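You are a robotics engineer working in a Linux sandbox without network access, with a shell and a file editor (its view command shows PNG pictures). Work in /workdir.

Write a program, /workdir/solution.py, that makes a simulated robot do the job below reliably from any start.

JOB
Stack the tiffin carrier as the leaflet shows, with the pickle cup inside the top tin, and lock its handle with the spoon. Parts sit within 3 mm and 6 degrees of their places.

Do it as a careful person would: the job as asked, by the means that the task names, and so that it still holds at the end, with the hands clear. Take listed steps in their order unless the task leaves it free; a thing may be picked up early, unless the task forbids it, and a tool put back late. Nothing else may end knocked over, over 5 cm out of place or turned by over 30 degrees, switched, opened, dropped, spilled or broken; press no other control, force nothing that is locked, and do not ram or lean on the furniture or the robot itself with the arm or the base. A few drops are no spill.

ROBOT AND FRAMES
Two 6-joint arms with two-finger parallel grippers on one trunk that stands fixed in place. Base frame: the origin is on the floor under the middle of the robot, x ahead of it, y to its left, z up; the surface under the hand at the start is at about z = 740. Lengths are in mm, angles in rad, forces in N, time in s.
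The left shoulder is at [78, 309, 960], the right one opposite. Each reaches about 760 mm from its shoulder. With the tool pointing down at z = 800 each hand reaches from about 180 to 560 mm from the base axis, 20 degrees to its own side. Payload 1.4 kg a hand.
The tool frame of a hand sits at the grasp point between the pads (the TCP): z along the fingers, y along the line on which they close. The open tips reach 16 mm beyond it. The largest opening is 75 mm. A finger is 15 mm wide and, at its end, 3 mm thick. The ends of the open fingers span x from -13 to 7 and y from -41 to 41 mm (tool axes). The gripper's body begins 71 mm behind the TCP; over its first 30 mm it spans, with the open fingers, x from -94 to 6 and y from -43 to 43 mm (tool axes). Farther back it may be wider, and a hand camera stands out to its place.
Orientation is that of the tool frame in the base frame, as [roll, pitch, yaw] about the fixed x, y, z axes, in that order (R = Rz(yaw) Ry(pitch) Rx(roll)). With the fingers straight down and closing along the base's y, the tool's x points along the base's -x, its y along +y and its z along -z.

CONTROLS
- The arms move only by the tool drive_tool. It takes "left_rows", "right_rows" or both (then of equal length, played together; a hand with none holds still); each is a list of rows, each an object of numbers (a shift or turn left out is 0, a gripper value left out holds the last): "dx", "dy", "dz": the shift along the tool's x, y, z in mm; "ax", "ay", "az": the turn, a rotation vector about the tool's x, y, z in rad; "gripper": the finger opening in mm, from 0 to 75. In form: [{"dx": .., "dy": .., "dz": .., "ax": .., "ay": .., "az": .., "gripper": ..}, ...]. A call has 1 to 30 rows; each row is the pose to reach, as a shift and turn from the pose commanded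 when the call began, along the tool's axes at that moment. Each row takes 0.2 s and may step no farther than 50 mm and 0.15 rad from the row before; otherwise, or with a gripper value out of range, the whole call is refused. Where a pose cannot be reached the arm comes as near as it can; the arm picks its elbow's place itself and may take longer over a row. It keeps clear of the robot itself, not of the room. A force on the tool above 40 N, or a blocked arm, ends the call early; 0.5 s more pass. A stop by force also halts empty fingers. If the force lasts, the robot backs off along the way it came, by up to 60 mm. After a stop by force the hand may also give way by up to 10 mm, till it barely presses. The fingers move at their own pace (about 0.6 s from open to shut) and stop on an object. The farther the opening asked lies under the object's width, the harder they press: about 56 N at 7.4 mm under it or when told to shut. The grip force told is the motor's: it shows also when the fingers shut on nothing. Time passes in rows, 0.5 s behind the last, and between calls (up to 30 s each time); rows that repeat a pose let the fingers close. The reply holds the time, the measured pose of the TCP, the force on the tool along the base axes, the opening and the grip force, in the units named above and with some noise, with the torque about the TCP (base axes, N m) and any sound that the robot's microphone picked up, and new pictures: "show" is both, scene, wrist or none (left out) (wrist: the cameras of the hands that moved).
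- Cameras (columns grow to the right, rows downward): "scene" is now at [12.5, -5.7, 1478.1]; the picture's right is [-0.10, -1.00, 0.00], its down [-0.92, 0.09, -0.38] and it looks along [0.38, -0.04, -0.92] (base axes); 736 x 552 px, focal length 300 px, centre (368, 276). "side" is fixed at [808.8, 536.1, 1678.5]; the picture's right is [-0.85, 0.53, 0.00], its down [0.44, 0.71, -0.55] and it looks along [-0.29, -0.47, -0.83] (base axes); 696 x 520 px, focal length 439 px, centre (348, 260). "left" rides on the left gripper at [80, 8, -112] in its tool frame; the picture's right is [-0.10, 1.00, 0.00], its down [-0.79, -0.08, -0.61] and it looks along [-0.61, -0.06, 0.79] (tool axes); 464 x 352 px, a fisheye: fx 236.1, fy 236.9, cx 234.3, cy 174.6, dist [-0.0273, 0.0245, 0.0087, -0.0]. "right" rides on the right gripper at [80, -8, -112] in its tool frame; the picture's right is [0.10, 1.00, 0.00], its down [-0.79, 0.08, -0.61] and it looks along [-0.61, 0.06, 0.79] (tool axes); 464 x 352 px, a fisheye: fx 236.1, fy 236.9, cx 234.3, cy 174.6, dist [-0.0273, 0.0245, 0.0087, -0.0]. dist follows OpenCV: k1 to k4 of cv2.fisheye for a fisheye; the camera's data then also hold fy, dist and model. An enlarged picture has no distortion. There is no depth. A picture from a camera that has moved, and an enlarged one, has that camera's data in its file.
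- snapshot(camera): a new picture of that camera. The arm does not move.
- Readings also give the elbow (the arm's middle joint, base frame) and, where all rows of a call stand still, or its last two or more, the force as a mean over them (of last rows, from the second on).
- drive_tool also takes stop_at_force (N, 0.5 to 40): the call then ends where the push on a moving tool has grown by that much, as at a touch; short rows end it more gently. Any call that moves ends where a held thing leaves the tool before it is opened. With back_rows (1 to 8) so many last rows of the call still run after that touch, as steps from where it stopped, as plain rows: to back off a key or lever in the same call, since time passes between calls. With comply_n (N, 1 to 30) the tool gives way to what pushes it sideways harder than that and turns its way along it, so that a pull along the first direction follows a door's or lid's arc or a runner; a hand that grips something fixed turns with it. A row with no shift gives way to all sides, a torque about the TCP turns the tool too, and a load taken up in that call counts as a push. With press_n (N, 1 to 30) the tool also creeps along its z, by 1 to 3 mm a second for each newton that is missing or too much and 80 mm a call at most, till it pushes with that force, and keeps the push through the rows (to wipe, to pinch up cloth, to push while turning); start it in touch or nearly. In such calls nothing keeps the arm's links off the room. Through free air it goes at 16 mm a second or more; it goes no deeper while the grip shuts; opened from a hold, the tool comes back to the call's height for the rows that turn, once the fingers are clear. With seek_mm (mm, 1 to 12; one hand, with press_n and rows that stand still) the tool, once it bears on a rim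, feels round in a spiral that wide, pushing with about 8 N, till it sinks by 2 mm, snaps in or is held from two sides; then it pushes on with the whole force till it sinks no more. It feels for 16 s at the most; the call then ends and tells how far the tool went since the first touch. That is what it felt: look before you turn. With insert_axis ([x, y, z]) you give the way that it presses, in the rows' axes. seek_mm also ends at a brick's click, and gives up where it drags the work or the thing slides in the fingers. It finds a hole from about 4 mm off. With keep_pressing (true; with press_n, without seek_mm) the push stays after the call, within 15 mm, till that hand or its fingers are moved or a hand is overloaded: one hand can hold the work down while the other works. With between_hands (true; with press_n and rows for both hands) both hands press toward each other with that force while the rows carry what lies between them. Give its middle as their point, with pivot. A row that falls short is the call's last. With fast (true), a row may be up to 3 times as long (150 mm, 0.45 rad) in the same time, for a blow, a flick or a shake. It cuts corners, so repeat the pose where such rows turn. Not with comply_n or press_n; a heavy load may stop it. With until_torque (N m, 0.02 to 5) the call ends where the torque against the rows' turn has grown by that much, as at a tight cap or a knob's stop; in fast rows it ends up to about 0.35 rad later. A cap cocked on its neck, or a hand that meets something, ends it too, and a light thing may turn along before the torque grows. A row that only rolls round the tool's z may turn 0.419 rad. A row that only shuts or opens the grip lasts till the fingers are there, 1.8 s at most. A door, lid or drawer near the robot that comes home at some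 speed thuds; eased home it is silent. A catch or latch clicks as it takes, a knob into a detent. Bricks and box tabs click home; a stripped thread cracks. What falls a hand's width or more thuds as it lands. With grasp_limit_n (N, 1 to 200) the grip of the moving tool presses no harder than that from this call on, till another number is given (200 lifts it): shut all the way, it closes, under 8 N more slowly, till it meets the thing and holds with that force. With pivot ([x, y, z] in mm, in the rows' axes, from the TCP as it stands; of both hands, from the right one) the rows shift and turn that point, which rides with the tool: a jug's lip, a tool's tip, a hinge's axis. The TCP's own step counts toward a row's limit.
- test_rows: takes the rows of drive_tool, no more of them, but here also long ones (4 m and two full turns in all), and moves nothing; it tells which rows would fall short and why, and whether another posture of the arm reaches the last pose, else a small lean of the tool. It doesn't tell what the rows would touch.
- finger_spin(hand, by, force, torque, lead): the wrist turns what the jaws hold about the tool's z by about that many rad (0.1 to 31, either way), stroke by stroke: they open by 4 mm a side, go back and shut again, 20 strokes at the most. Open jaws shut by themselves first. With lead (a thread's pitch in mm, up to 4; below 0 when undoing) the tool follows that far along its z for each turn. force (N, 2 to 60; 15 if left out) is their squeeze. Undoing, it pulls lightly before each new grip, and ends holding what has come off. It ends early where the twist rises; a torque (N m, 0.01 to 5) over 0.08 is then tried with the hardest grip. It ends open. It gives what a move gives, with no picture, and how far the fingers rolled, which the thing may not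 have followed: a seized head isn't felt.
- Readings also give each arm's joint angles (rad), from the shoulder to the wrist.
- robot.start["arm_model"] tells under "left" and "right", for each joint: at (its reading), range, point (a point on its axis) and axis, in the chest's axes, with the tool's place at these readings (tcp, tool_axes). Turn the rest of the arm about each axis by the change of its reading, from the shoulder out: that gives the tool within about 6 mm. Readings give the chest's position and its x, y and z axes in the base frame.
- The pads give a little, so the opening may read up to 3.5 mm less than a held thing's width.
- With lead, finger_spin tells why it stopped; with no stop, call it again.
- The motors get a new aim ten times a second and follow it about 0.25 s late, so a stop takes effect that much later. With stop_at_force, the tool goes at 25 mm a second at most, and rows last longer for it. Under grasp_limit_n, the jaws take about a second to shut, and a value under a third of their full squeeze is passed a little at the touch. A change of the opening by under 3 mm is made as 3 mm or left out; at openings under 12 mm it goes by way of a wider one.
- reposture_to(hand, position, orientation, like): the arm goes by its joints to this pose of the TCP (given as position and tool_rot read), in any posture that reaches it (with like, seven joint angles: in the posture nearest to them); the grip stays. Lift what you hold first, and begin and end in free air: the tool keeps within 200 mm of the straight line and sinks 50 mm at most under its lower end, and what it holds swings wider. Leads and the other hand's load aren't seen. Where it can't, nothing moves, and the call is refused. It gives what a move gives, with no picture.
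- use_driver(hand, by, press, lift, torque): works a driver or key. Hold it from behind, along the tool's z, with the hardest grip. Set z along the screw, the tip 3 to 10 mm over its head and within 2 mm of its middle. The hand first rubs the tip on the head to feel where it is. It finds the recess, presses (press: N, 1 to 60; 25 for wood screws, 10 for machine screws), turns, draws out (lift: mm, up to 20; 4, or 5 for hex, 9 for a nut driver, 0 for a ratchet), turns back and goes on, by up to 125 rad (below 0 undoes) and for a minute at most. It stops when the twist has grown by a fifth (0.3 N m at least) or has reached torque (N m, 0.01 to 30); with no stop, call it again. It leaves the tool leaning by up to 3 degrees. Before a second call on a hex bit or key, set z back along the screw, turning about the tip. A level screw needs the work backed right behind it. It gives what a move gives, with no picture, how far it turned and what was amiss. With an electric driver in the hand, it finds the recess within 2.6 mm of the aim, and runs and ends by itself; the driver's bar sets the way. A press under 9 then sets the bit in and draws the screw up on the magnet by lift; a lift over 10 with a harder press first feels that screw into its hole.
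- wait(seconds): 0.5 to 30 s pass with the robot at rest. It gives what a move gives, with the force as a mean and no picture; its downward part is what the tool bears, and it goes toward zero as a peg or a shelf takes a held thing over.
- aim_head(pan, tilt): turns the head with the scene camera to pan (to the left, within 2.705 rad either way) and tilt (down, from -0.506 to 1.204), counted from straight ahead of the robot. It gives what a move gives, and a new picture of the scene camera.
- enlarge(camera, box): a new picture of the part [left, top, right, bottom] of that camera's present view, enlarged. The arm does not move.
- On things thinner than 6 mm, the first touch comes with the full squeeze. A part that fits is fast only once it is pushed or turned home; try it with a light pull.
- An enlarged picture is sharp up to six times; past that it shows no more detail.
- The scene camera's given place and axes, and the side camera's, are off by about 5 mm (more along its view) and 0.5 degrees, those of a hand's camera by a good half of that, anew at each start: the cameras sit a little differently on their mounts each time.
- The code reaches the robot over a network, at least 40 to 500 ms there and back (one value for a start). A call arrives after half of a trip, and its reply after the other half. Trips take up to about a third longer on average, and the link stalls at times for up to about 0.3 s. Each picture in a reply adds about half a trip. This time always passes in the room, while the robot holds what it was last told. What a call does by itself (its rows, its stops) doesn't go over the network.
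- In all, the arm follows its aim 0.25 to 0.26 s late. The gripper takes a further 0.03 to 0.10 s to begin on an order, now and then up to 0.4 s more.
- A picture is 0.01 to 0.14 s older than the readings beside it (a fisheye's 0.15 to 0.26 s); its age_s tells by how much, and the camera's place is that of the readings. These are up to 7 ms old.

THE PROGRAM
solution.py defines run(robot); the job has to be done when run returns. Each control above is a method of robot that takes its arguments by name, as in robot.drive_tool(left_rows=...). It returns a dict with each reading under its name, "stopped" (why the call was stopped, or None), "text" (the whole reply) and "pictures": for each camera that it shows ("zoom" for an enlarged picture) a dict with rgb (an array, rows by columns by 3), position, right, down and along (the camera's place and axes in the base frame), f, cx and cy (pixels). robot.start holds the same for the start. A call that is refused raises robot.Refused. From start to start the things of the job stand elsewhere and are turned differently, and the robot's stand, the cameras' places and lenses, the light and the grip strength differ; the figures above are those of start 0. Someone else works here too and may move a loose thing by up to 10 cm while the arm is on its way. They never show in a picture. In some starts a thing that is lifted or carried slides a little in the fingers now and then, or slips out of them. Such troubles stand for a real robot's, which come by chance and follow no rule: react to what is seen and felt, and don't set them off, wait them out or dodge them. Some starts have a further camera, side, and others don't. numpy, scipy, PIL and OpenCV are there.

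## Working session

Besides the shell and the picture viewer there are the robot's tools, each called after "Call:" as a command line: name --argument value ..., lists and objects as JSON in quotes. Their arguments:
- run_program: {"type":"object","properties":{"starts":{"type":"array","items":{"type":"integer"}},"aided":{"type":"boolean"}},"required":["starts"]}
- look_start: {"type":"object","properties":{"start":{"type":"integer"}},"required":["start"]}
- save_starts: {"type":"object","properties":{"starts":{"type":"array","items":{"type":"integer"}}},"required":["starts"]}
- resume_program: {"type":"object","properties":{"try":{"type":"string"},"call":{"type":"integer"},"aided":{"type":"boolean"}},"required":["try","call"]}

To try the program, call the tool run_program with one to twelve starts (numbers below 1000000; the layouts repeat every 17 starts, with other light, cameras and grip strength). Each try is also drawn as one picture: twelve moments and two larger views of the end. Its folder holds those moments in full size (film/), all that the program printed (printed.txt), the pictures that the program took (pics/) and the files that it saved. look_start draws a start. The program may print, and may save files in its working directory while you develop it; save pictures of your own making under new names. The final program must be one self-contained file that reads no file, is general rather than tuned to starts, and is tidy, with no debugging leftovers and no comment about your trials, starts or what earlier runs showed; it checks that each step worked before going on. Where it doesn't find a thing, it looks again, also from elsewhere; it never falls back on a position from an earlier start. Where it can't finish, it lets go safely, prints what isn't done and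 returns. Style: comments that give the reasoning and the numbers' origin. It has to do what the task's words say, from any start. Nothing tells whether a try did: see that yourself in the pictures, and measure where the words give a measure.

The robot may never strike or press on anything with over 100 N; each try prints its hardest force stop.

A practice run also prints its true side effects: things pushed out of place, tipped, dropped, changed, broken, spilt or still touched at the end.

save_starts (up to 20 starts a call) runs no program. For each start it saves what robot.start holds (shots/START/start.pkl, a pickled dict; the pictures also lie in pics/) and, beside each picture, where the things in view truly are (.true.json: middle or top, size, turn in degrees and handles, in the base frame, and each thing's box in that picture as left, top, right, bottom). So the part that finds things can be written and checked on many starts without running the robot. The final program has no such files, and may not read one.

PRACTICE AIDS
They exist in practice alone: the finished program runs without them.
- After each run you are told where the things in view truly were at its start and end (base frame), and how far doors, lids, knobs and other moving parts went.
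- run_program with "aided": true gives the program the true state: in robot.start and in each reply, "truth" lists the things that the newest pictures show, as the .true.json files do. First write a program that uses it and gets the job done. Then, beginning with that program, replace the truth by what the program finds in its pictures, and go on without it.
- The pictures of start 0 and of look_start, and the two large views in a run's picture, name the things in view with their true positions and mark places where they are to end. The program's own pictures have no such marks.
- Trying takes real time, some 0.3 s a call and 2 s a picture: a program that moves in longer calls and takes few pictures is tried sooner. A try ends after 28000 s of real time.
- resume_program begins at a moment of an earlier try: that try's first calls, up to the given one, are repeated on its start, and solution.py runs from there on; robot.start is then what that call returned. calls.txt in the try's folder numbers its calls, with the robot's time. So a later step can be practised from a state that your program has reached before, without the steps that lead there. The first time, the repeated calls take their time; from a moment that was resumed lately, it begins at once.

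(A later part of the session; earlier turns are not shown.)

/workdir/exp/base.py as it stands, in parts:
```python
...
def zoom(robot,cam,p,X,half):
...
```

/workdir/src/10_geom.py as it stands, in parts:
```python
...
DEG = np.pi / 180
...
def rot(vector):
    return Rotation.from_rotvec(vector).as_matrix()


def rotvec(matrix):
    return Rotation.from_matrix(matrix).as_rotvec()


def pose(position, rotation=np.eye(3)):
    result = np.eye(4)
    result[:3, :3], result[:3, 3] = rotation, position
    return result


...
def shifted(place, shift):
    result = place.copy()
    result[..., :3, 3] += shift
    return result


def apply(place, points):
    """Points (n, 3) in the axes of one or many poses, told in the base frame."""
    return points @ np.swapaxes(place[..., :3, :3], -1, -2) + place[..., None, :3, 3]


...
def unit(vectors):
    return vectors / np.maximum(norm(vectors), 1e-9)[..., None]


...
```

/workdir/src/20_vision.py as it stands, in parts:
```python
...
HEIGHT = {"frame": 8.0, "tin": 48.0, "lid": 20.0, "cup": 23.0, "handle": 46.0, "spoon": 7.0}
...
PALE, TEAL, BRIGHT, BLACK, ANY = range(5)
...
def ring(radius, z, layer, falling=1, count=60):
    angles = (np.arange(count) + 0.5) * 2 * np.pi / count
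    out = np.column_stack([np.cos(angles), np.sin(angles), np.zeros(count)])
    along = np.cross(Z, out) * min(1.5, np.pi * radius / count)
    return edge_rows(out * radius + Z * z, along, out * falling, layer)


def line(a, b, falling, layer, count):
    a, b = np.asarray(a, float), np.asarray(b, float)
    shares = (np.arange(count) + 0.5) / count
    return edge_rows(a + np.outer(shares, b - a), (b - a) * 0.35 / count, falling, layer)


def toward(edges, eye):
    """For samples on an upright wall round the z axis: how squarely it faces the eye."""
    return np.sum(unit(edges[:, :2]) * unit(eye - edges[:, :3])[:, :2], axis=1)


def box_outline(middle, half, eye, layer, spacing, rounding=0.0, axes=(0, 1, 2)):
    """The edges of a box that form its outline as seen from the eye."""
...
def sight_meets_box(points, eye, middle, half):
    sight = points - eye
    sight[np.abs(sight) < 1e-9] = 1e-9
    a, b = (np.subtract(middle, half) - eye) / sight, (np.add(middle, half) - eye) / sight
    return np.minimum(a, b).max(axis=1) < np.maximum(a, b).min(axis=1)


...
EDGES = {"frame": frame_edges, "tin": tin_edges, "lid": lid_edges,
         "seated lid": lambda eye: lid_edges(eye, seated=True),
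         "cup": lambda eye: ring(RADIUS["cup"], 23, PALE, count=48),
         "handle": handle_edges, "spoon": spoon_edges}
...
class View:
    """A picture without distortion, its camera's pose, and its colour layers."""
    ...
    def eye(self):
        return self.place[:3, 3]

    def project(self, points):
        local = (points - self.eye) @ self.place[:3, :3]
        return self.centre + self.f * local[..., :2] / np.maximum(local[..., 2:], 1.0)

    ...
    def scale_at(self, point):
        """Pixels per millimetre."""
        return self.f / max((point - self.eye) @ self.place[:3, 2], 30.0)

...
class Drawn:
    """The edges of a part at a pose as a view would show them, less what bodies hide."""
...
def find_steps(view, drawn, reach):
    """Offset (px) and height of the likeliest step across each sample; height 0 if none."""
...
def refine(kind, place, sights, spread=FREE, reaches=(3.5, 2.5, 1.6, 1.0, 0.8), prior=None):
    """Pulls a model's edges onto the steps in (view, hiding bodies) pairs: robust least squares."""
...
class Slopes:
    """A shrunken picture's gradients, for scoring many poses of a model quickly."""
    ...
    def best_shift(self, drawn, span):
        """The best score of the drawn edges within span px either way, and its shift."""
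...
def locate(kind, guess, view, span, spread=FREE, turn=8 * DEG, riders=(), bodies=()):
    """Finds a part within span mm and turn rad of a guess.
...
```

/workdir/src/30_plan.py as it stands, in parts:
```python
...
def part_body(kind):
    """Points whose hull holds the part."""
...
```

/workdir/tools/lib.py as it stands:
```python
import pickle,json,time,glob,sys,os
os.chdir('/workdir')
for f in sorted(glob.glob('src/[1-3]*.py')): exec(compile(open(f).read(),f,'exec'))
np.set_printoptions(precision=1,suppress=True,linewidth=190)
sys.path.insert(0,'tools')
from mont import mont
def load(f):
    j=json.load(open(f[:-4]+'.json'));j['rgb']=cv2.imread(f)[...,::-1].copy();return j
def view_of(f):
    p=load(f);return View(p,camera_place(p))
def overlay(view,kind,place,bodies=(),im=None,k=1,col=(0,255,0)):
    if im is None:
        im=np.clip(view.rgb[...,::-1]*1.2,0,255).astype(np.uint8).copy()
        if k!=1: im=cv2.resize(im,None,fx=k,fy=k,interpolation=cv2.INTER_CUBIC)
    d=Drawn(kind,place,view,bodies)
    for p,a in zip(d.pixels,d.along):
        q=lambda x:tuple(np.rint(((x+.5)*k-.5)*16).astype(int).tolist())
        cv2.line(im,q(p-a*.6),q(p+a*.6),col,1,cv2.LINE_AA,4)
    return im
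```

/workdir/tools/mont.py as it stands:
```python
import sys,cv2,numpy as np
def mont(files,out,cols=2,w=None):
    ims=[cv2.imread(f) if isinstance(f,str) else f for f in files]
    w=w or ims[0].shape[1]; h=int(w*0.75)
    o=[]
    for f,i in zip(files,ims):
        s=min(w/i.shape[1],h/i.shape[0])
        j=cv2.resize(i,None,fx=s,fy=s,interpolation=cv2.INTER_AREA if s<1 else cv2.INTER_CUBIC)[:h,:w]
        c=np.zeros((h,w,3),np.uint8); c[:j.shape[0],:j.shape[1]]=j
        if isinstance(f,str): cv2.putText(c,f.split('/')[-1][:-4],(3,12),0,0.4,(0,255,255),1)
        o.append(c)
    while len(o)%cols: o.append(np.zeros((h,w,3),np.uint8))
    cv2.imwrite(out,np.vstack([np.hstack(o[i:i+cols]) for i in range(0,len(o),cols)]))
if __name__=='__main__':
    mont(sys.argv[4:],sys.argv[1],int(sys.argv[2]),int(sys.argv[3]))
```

View /workdir/view/a.png

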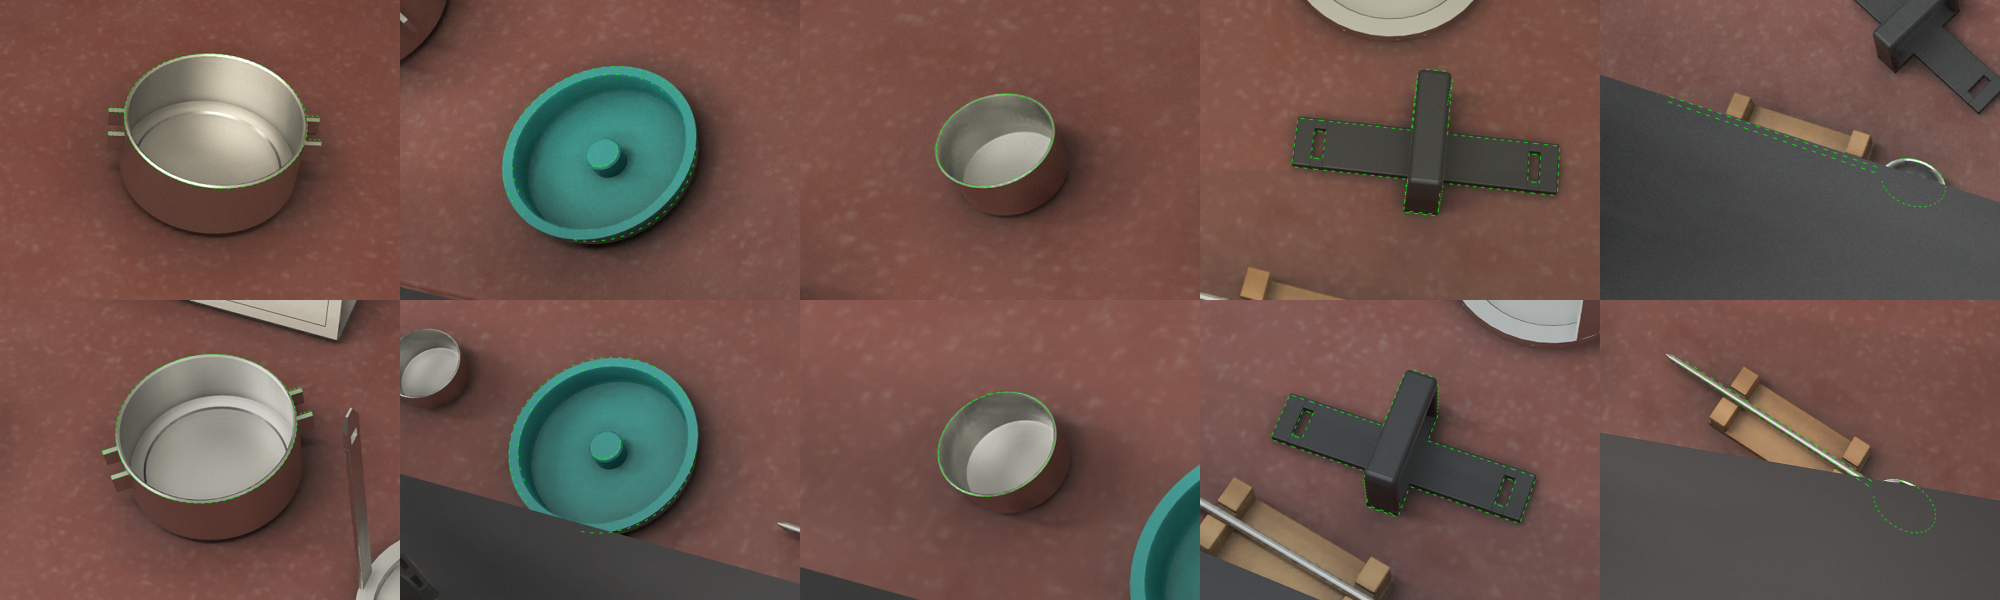

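```bash
cd /workdir && cat > tools/mkcal.py <<'EOF'
exec(open('/workdir/tools/lib.py').read())
from scipy.optimize import least_squares
cal=[]
for d in sorted(glob.glob('runs/010_*')):
    out=pickle.load(open(d+'/out.pkl','rb'));zs=sorted(glob.glob(d+'/pics/*zoom.png'))[2:];R=[]
    for (k,P),f in zip(out['views'],zs):
        v=view_of(f)
        if k=='spoon': P=P@pose((0,0,0),rot(X*15*DEG))
        fit=locate(k,P,v,25,(50,50,20,.6*DEG,.6*DEG,.3))
        R.append((k,P,fit,v,f))
    G=[r for r in R if r[0] in('tin','lid','frame','cup') and r[2].share>.7];eye=v.eye
    def tf(x): return pose(eye+x[:3],rot(x[3:]))@pose(-eye)
    def rr(x,r):
        e=(tf(x)@r[2].place)[:3,3]-r[1][:3,3];s=unit(r[1][:3,3]-eye);l=unit(np.cross(Z,s));return np.array([e@l,e@np.cross(s,l),e@s])
    x=least_squares(lambda x:np.concatenate([rr(x,r)*([1,1,.4] if r[0] in('tin','frame') else [1,.3,0]) for r in G]+[x[:3]/15]),np.zeros(6),loss='soft_l1').x
    cal+=[(k,P,f,tf(x)@v.place) for k,P,fit,v,f in R]
pickle.dump(cal,open('tools/cal.pkl','wb'))
EOF
python3 tools/mkcal.py; cat >> tools/lib.py <<'EOF'
def cal(kind):
    return [(P,View(load(f),C),f) for k,P,f,C in pickle.load(open('tools/cal.pkl','rb')) if k==kind]
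FLAT=(50,50,.01,1e-4,1e-4,.3)
def crop(im,view,pts,k=1,m=10):
    p=view.project(pts)*k;a=np.maximum(p.min(0)-m,0).astype(int);b=(p.max(0)+m).astype(int);return im[a[1]:b[1],a[0]:b[0]]
EOF
cat > /tmp/a.py <<'EOF'
exec(open('/workdir/tools/lib.py').read())
ims=[]
for k,idx in(('lid',(0,7)),('handle',(0,3))):
    C=cal(k)
    for i in idx:
        P,v,f=C[i];fit=refine(k,P,[(v,[])],FLAT);print(f,fit.place[:3,3]-P[:3,3],fit.share)
        v.rgb=v.rgb*(1.5 if k=='handle' else 1)
        ims.append(crop(overlay(v,k,fit.place,k=2,col=(0,255,255)),v,apply(P,part_body(k)),2))
mont(ims,'view/a.png',2,900)
EOF
python3 /tmp/a.py
```

```text
runs/010_start0/pics/015_zoom.png [-0.   0.1  0. ] 0.7367940974903718
runs/010_start19/pics/017_zoom.png [-0.6 -0.3 -0. ] 0.7688791531822513
runs/010_start0/pics/021_zoom.png [-0.   0.1  0. ] 0.5780385292743268
runs/010_start20/pics/021_zoom.png [-0.6 -0.2  0. ] 0.6205045200208207
```

View /workdir/view/a.png

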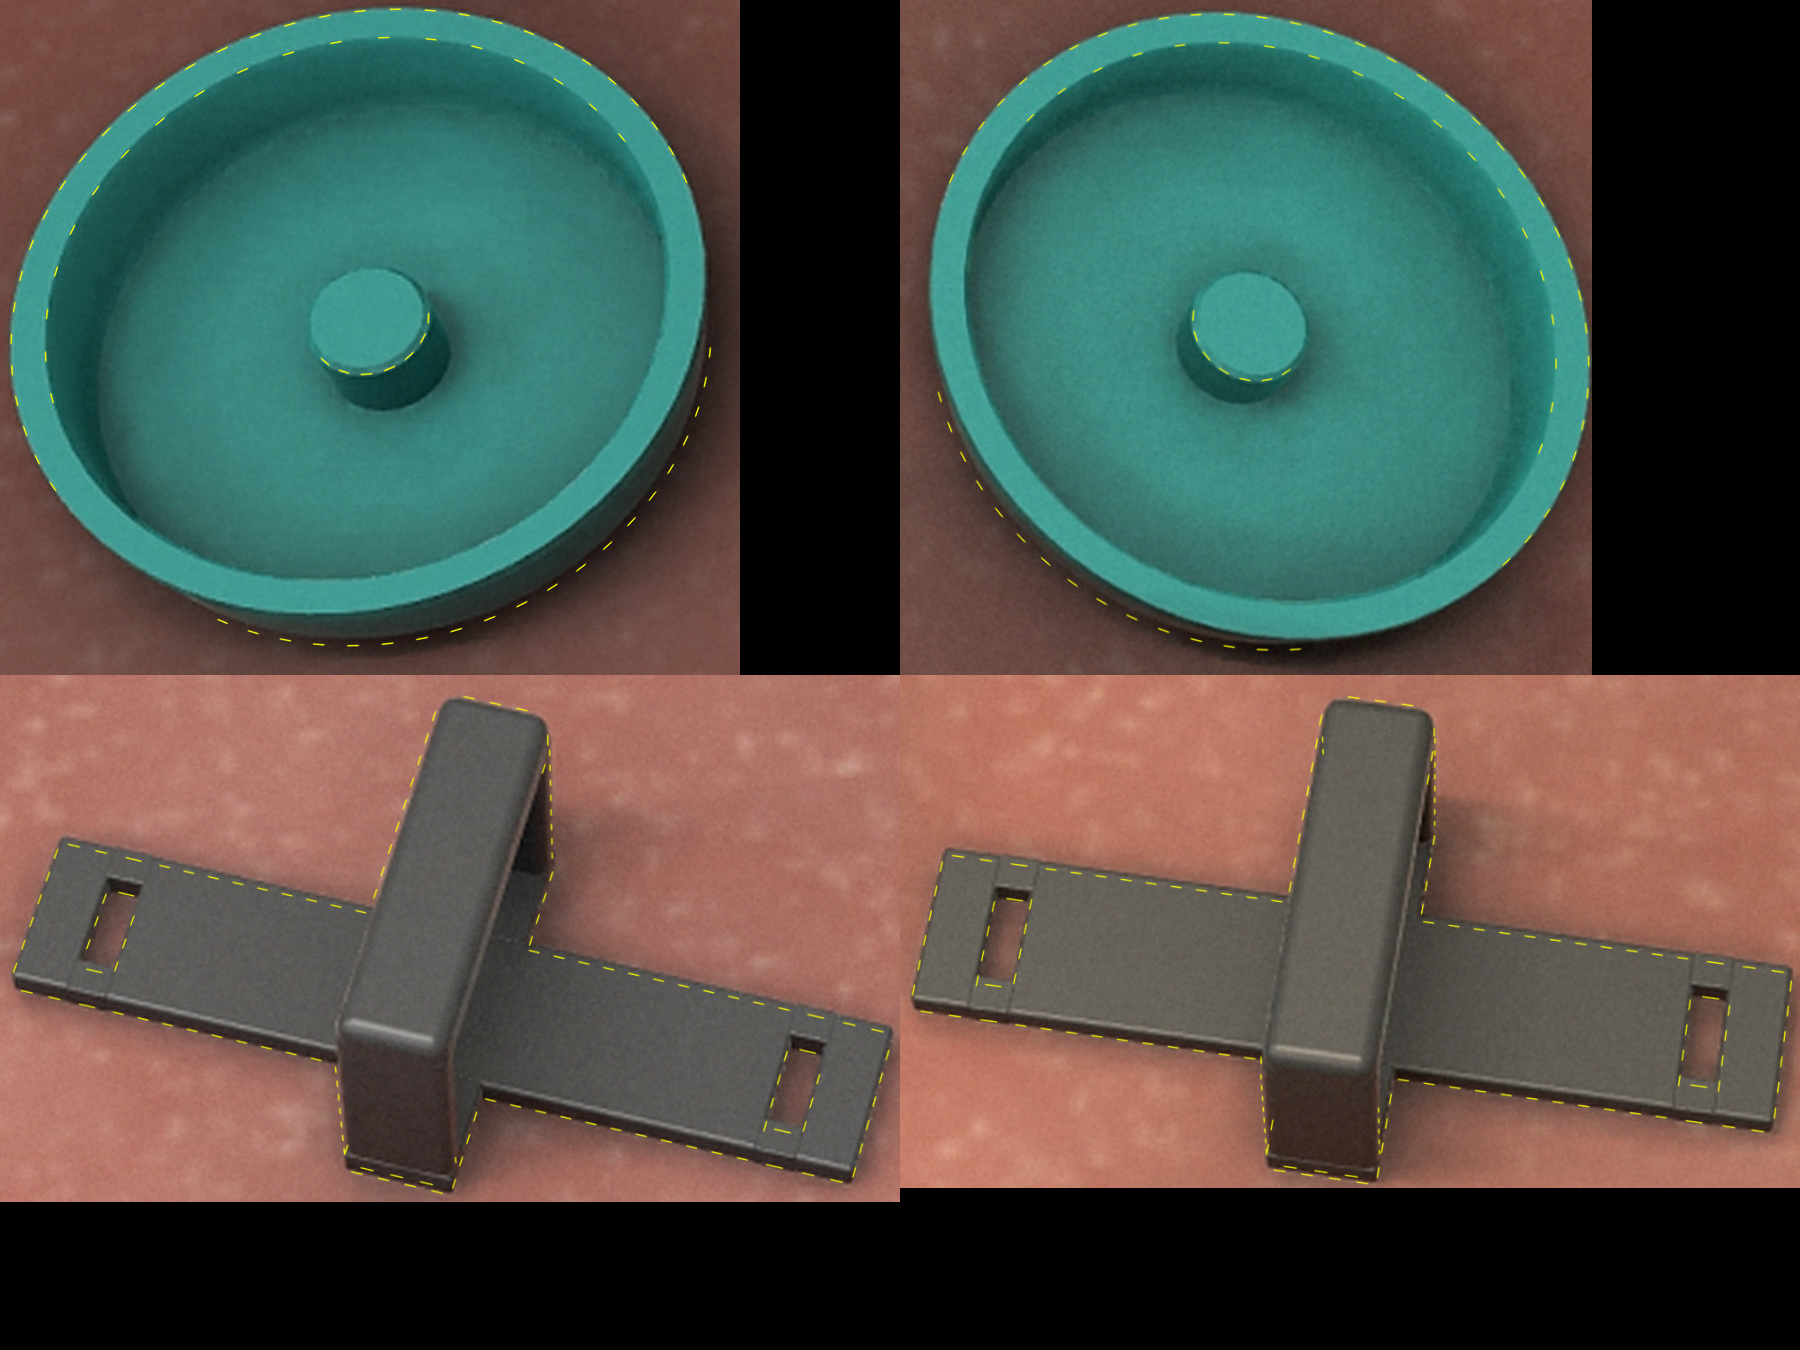

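```bash
cd /workdir && cat >> tools/lib.py <<'EOF'
def sharp_score(kind,C,spread=FLAT):
    s=0
    for P,v,*b in C:
        b=b[0] if b and not isinstance(b[0],str) else []
        fit=refine(kind,P,[(v,b)],spread,(1.6,1.0,.8));d=Drawn(kind,fit.place,v,b);sc=v.scale_at(d.points.mean(0))
        o,h=find_steps(v,d,1.2*sc);s+=np.mean((h>0)/(1+(o/sc/.3)**2))
    return s/len(C)
def tune(kind,make,p,C,spread=FLAT,steps=(.6,.3,.15)):
    def ev(p):
        EDGES[kind]=lambda eye:make(eye,**p);return sharp_score(kind,C,spread)
    best=ev(p);print(round(best,3))
    for st in steps:
        for rep in range(3):
            ch=False
            for k in p:
                for sg in(1,-1):
                    moved=False
                    while True:
                        q={**p,k:round(p[k]+sg*st,2)};e=ev(q)
                        if e>best+1e-4: best,p,ch,moved=e,q,True,True
                        else: break
                    if moved: break
            if not ch: break
    print(round(best,3),p);ev(p);return p
EOF
cat > /tmp/a.py <<'EOF'
exec(open('/workdir/tools/lib.py').read())
def lid(eye,ro=55,rn=55,ri=49.6,rk=9.5,zk=14):
    far,near,inner,knob=ring(ro,20,TEAL),ring(rn,20,BRIGHT),ring(ri,20,BRIGHT,falling=-1,count=40),ring(rk,zk,BRIGHT,count=16)
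    return np.vstack([far[toward(far,eye)<.08],near[toward(near,eye)>=.08],inner[toward(inner,eye)<-.1],knob[toward(knob,eye)>.1]])
tune('lid',lid,dict(ro=55,rn=55,ri=49.6,rk=9.2,zk=14),cal('lid')[::2],steps=(.3,.1))
tune('cup',lambda eye,r,z:ring(r,z,PALE,count=48),dict(r=22.8,z=23),cal('cup'),steps=(.1,))
def handle(eye,t,w,L,cw,cx,ax,ay,ly,lt,H,bt,r,s0,s1,sw):
    boxes = [((0, 0, t/2), (s0, w, t/2), 0), ((0, 0, t/2), (cx, cw, t/2), 0),((0, 0, H-bt), (ax, ay, bt), r)]
    for s in (-1, 1):
        boxes += [(((L+s1)/2 * s, 0, t/2), ((L-s1)/2, w, t/2), 0),((0, (ly-lt) * s, 21), (ax, lt, 17), 1.5)]
        boxes += [(((s0+s1)/2 * s, (w+sw)/2 * u, t/2), ((s1-s0)/2, (w-sw)/2, t/2), 0) for u in (-1, 1)]
    edges = np.vstack([box_outline(np.array(middle), half, eye, BLACK, 4.2, rounding) for middle, half, rounding in boxes])
    beside = edges[:, :3] + 1.6 * edges[:, 6:9]
    return edges[~np.any([sight_meets_box(beside, eye, middle, half) for middle, half, _ in boxes], axis=0)]
tune('handle',handle,dict(t=4,w=13.5,L=71,cw=32,cx=9,ax=9,ay=31,ly=31,lt=2.5,H=46,bt=6,r=2.5,s0=55,s1=61.5,sw=8.5),cal('handle'),steps=(.5,.2))
EOF
time python3 /tmp/a.py
```

```text
0.757
0.888 {'ro': 55.1, 'rn': 55.2, 'ri': 49.4, 'rk': 10.0, 'zk': 14.3}
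0.706
0.956 {'r': 23.0, 'z': 23.1}
0.542
0.814 {'t': 5.8, 'w': 13.5, 'L': 70.7, 'cw': 31.7, 'cx': 8.9, 'ax': 8.8, 'ay': 32.0, 'ly': 31.7, 'lt': 3.5, 'H': 46.2, 'bt': 5.5, 'r': 3.5, 's0': 54.8, 's1': 61.0, 'sw': 8.3}
real	1m9.828s
user	1m9.656s
sys	0m0.307s
```

```bash
cd /workdir && cat > /tmp/b.py <<'EOF'
exec(open('/workdir/tools/lib.py').read())
ims=[]
C=cal('spoon')
for i in (0,3):
    P,v,f=C[i];fit=refine('spoon',P,[(v,[])],FLAT);print(f,fit.place[:3,3]-P[:3,3],fit.share)
    ims.append(crop(overlay(v,'spoon',fit.place,k=2,col=(0,255,255)),v,apply(P,part_body('spoon')),2,30))
for d in ('runs/010_start0','runs/010_start20'):
    ims.append(cv2.imread(sorted(glob.glob(d+'/pics/*zoom.png'))[d[-2]=='2']))
mont(ims,'view/b.png',2,900)
EOF
python3 /tmp/b.py
```

```text
runs/010_start0/pics/022_zoom.png [ 0.2 -1.1  0. ] 0.8947419763767233
runs/010_start20/pics/022_zoom.png [-0.  -0.6  0. ] 0.8729882904228082
```

View /workdir/view/b.png

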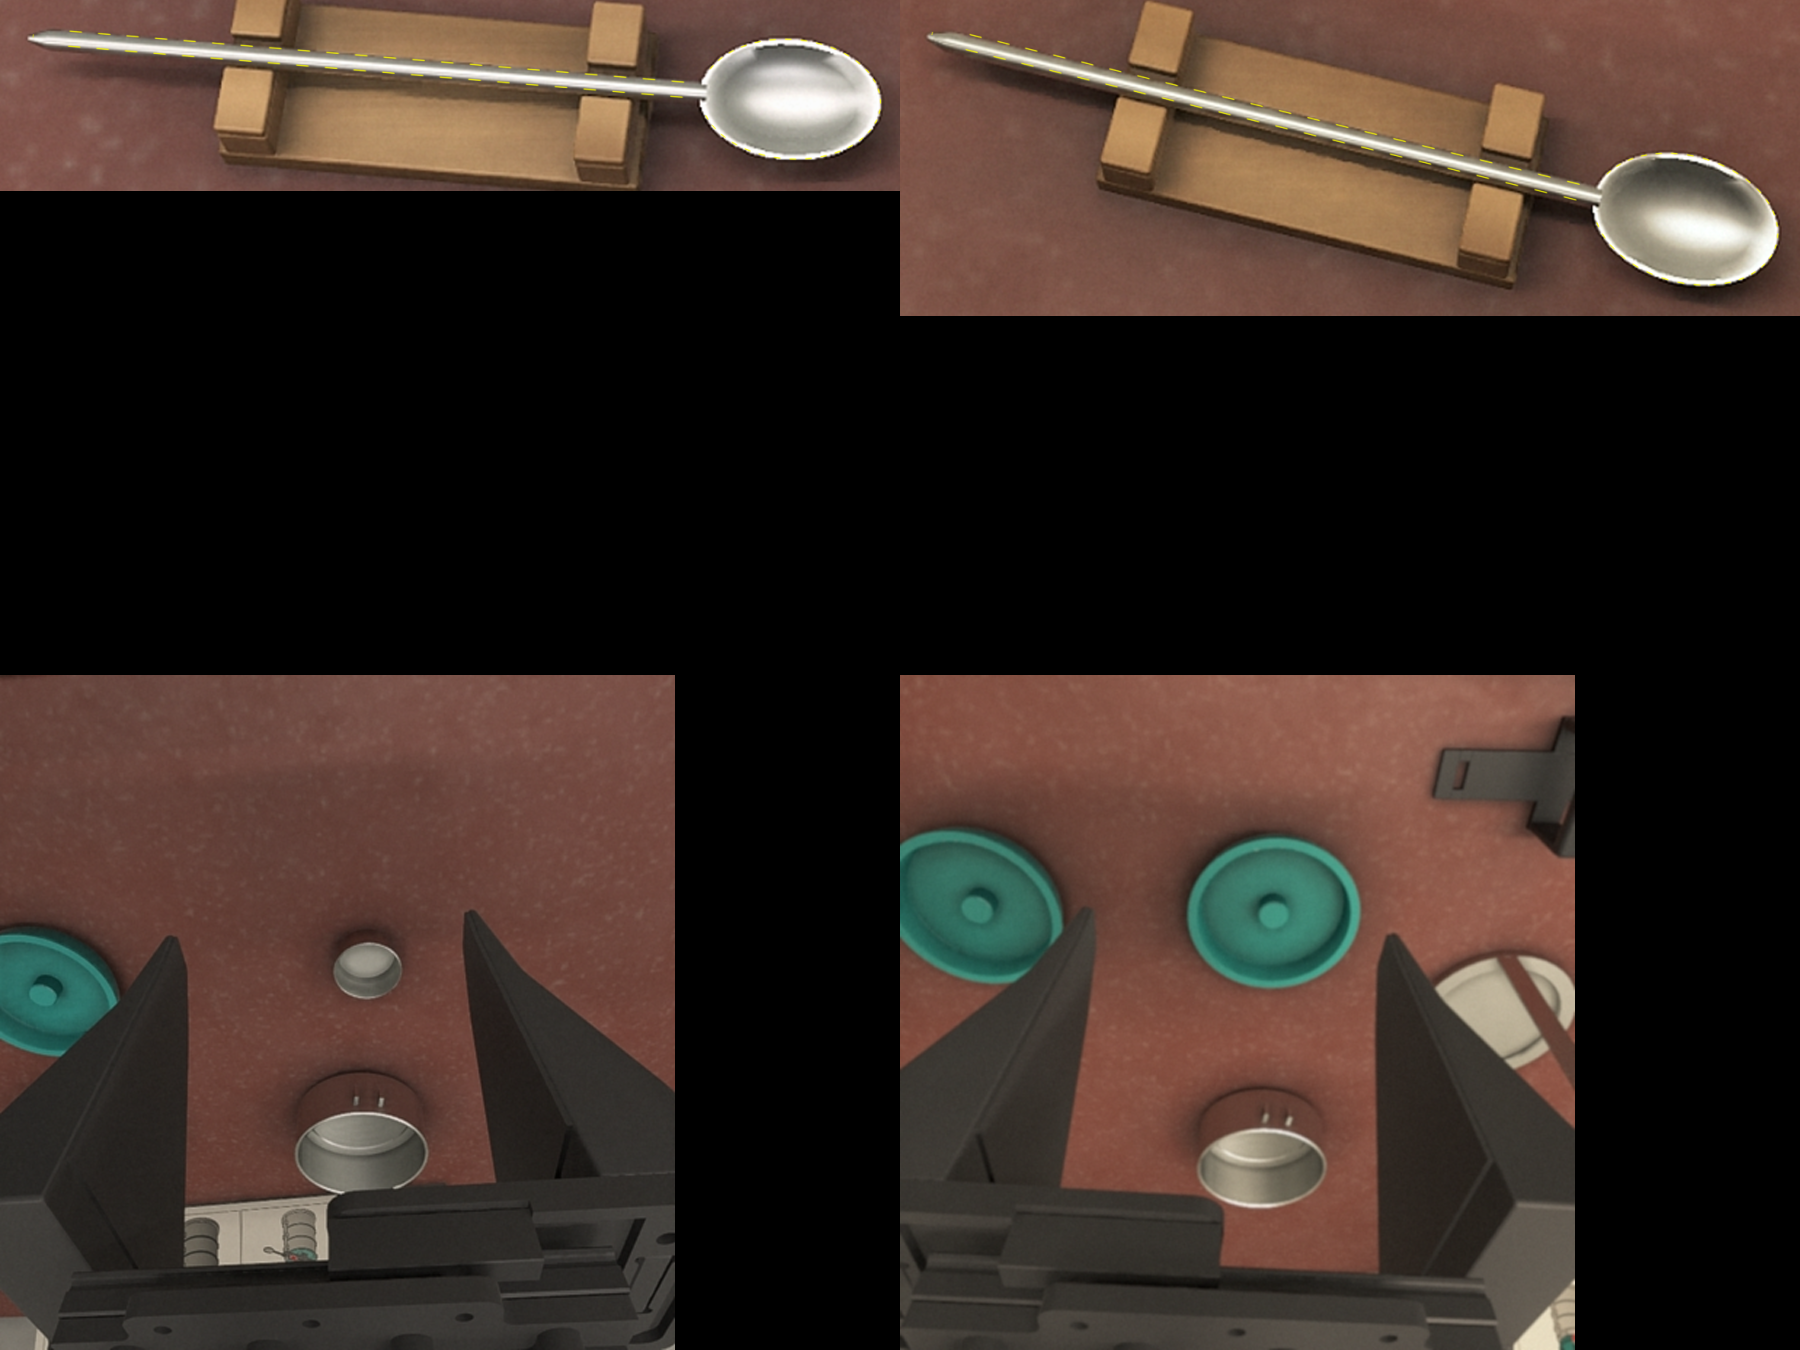

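```bash
cd /workdir && cat > /tmp/a.py <<'EOF'
exec(open('/workdir/tools/lib.py').read())
def handle(eye,w,L,cw,cx,ax,ay,ly,lt,H,bt,r,s0,s1,sw,t=5):
    boxes = [((0, 0, t/2), (s0, w, t/2), 0), ((0, 0, t/2), (cx, cw, t/2), 0),((0, 0, H-bt), (ax, ay, bt), r)]
    for s in (-1, 1):
        boxes += [(((L+s1)/2 * s, 0, t/2), ((L-s1)/2, w, t/2), 0),((0, (ly-lt) * s, 21), (ax, lt, 17), 1.5)]
        boxes += [(((s0+s1)/2 * s, (w+sw)/2 * u, t/2), ((s1-s0)/2, (w-sw)/2, t/2), 0) for u in (-1, 1)]
    edges = np.vstack([box_outline(np.array(middle), half, eye, BLACK, 4.2, rounding) for middle, half, rounding in boxes])
    beside = edges[:, :3] + 1.6 * edges[:, 6:9]
    return edges[~np.any([sight_meets_box(beside, eye, middle, half) for middle, half, _ in boxes], axis=0)]
tune('handle',handle,{'w': 13.8, 'L': 70.7, 'cw': 31.7, 'cx': 8.9, 'ax': 8.8, 'ay': 32.0, 'ly': 31.7, 'lt': 3.5, 'H': 46, 'bt': 5.5, 'r': 3, 's0': 54.8, 's1': 61.0, 'sw': 8.3},cal('handle'),steps=(.2,))
def fingers(eye,y0,y1,yi,xb,xc):
    rows=[]
    for s in(-1,1):
        rows+=[line((5,s*37.8,16),(5,s*(y0-.3),16),Z,BLACK,4),line((5,s*y0,15),(5,s*y1,-10),s*Y,BLACK,8),
               line((4,s*yi,16),(xb+1,s*37.5,16),Z,BLACK,3),line((xb-2,s*37.5,14),(xc,s*37.5,-20),-X,BLACK,12)]
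    return np.vstack(rows)
C=[]
for d in sorted(glob.glob('runs/010_*')):
    out=pickle.load(open(d+'/out.pkl','rb'));zs=sorted(glob.glob(d+'/pics/*zoom.png'))
    for h,f in zip(('left','right'),zs): C.append([np.eye(4),View(load(f),out[h][3])])
p=dict(y0=40.3,y1=45,yi=37.5,xb=-7,xc=-40)
EDGES['fingers']=lambda e:fingers(e,**p);HEIGHT['fingers']=0
SP=(4,4,4,.35*DEG,.35*DEG,.35*DEG)
for rep in range(2):
    for c in C:
        v=c[1];best=None
        for dz in(-8,-4,0,4,8):
            P=pose(v.place[:3,2]*dz);sc=v.scale_at(P[:3,3]);s,sh=Slopes(v,1.0*sc).best_shift(Drawn('fingers',P,v),10*sc)
            f=refine('fingers',shifted(P,v.place[:3,:2]@sh/sc),[(v,[])],SP,prior=np.eye(4))
            if best is None or f.share>best.share: best=f
        c[0]=best.place
        if rep: print(best.place[:3,3],rotvec(best.place[:3,:3])/DEG,round(best.share,2))
    if not rep: p=tune('fingers',fingers,p,C,SP,steps=(1,.4,.15))
print(np.mean([c[0][:3,3] for c in C],0))
mont([overlay(c[1],'fingers',c[0],k=2) for c in C[:2]],'view/a.png',2,900)
EOF
time python3 /tmp/a.py
```

```text
0.777
0.807 {'w': 13.8, 'L': 70.7, 'cw': 31.9, 'cx': 8.9, 'ax': 8.8, 'ay': 31.8, 'ly': 31.7, 'lt': 3.5, 'H': 46, 'bt': 4.5, 'r': 3.4, 's0': 55.0, 's1': 61.0, 'sw': 8.1}
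0.656
0.879 {'y0': 40.3, 'y1': 44.85, 'yi': 37.35, 'xb': -8.0, 'xc': -33.65}
[-1.5 -2.2  0.8] [-0.  0. -0.] 0.97
[ 3.9 -0.3 -4.3] [-0.2 -0.   0.3] 0.79
[-0.8 -0.7  2. ] [-0.1  0.   0.1] 0.99
[ 0.1  0.6 -3.8] [-0.1 -0.   0.1] 0.99
[0.4 1.8 3.3] [-0.  0.  0.] 0.99
[ 1.   1.5 -0.3] [-0.2 -0.   0.2] 0.99
[ 1.8  5.1 -2. ] [-0.2  0.   0.2] 1.0
[ 0.  -1.6 -1.1] [-0.1  0.   0.1] 0.98
[ 1.6 -0.4 -2.9] [ 0.1  0.  -0.1] 0.97
[ 1.  -2.6 -2.2] [-0. -0. -0.] 0.96
[ 1.9 -2.7 -2.3] [ 0.  0. -0.] 0.99
[ 0.8  1.6 -0.4] [ 0.1  0.  -0.2] 0.94
[ 4.1  0.4 -2.4] [-0.2  0.   0.2] 0.99
[-3.5  1.4 -0.8] [-0.   0.   0.1] 0.94
[-3.4 -1.2  3.1] [-0.  -0.  -0.1] 0.98
[ 1.5 -0.8 -2.6] [-0.  -0.   0.1] 1.0
[ 6.7  0.9 -6.3] [0. 0. 0.] 0.99
[ 6.5  2.8 -6.7] [-0.1  0.   0. ] 0.99
[-3.1 -1.6 -3. ] [-0.1 -0.   0.1] 0.99
[ 4.4  0.4 -2.3] [ 0.  -0.  -0.1] 0.97
[ 1.2  0.1 -1.7]
real	0m44.173s
user	0m44.028s
sys	0m0.210s
```

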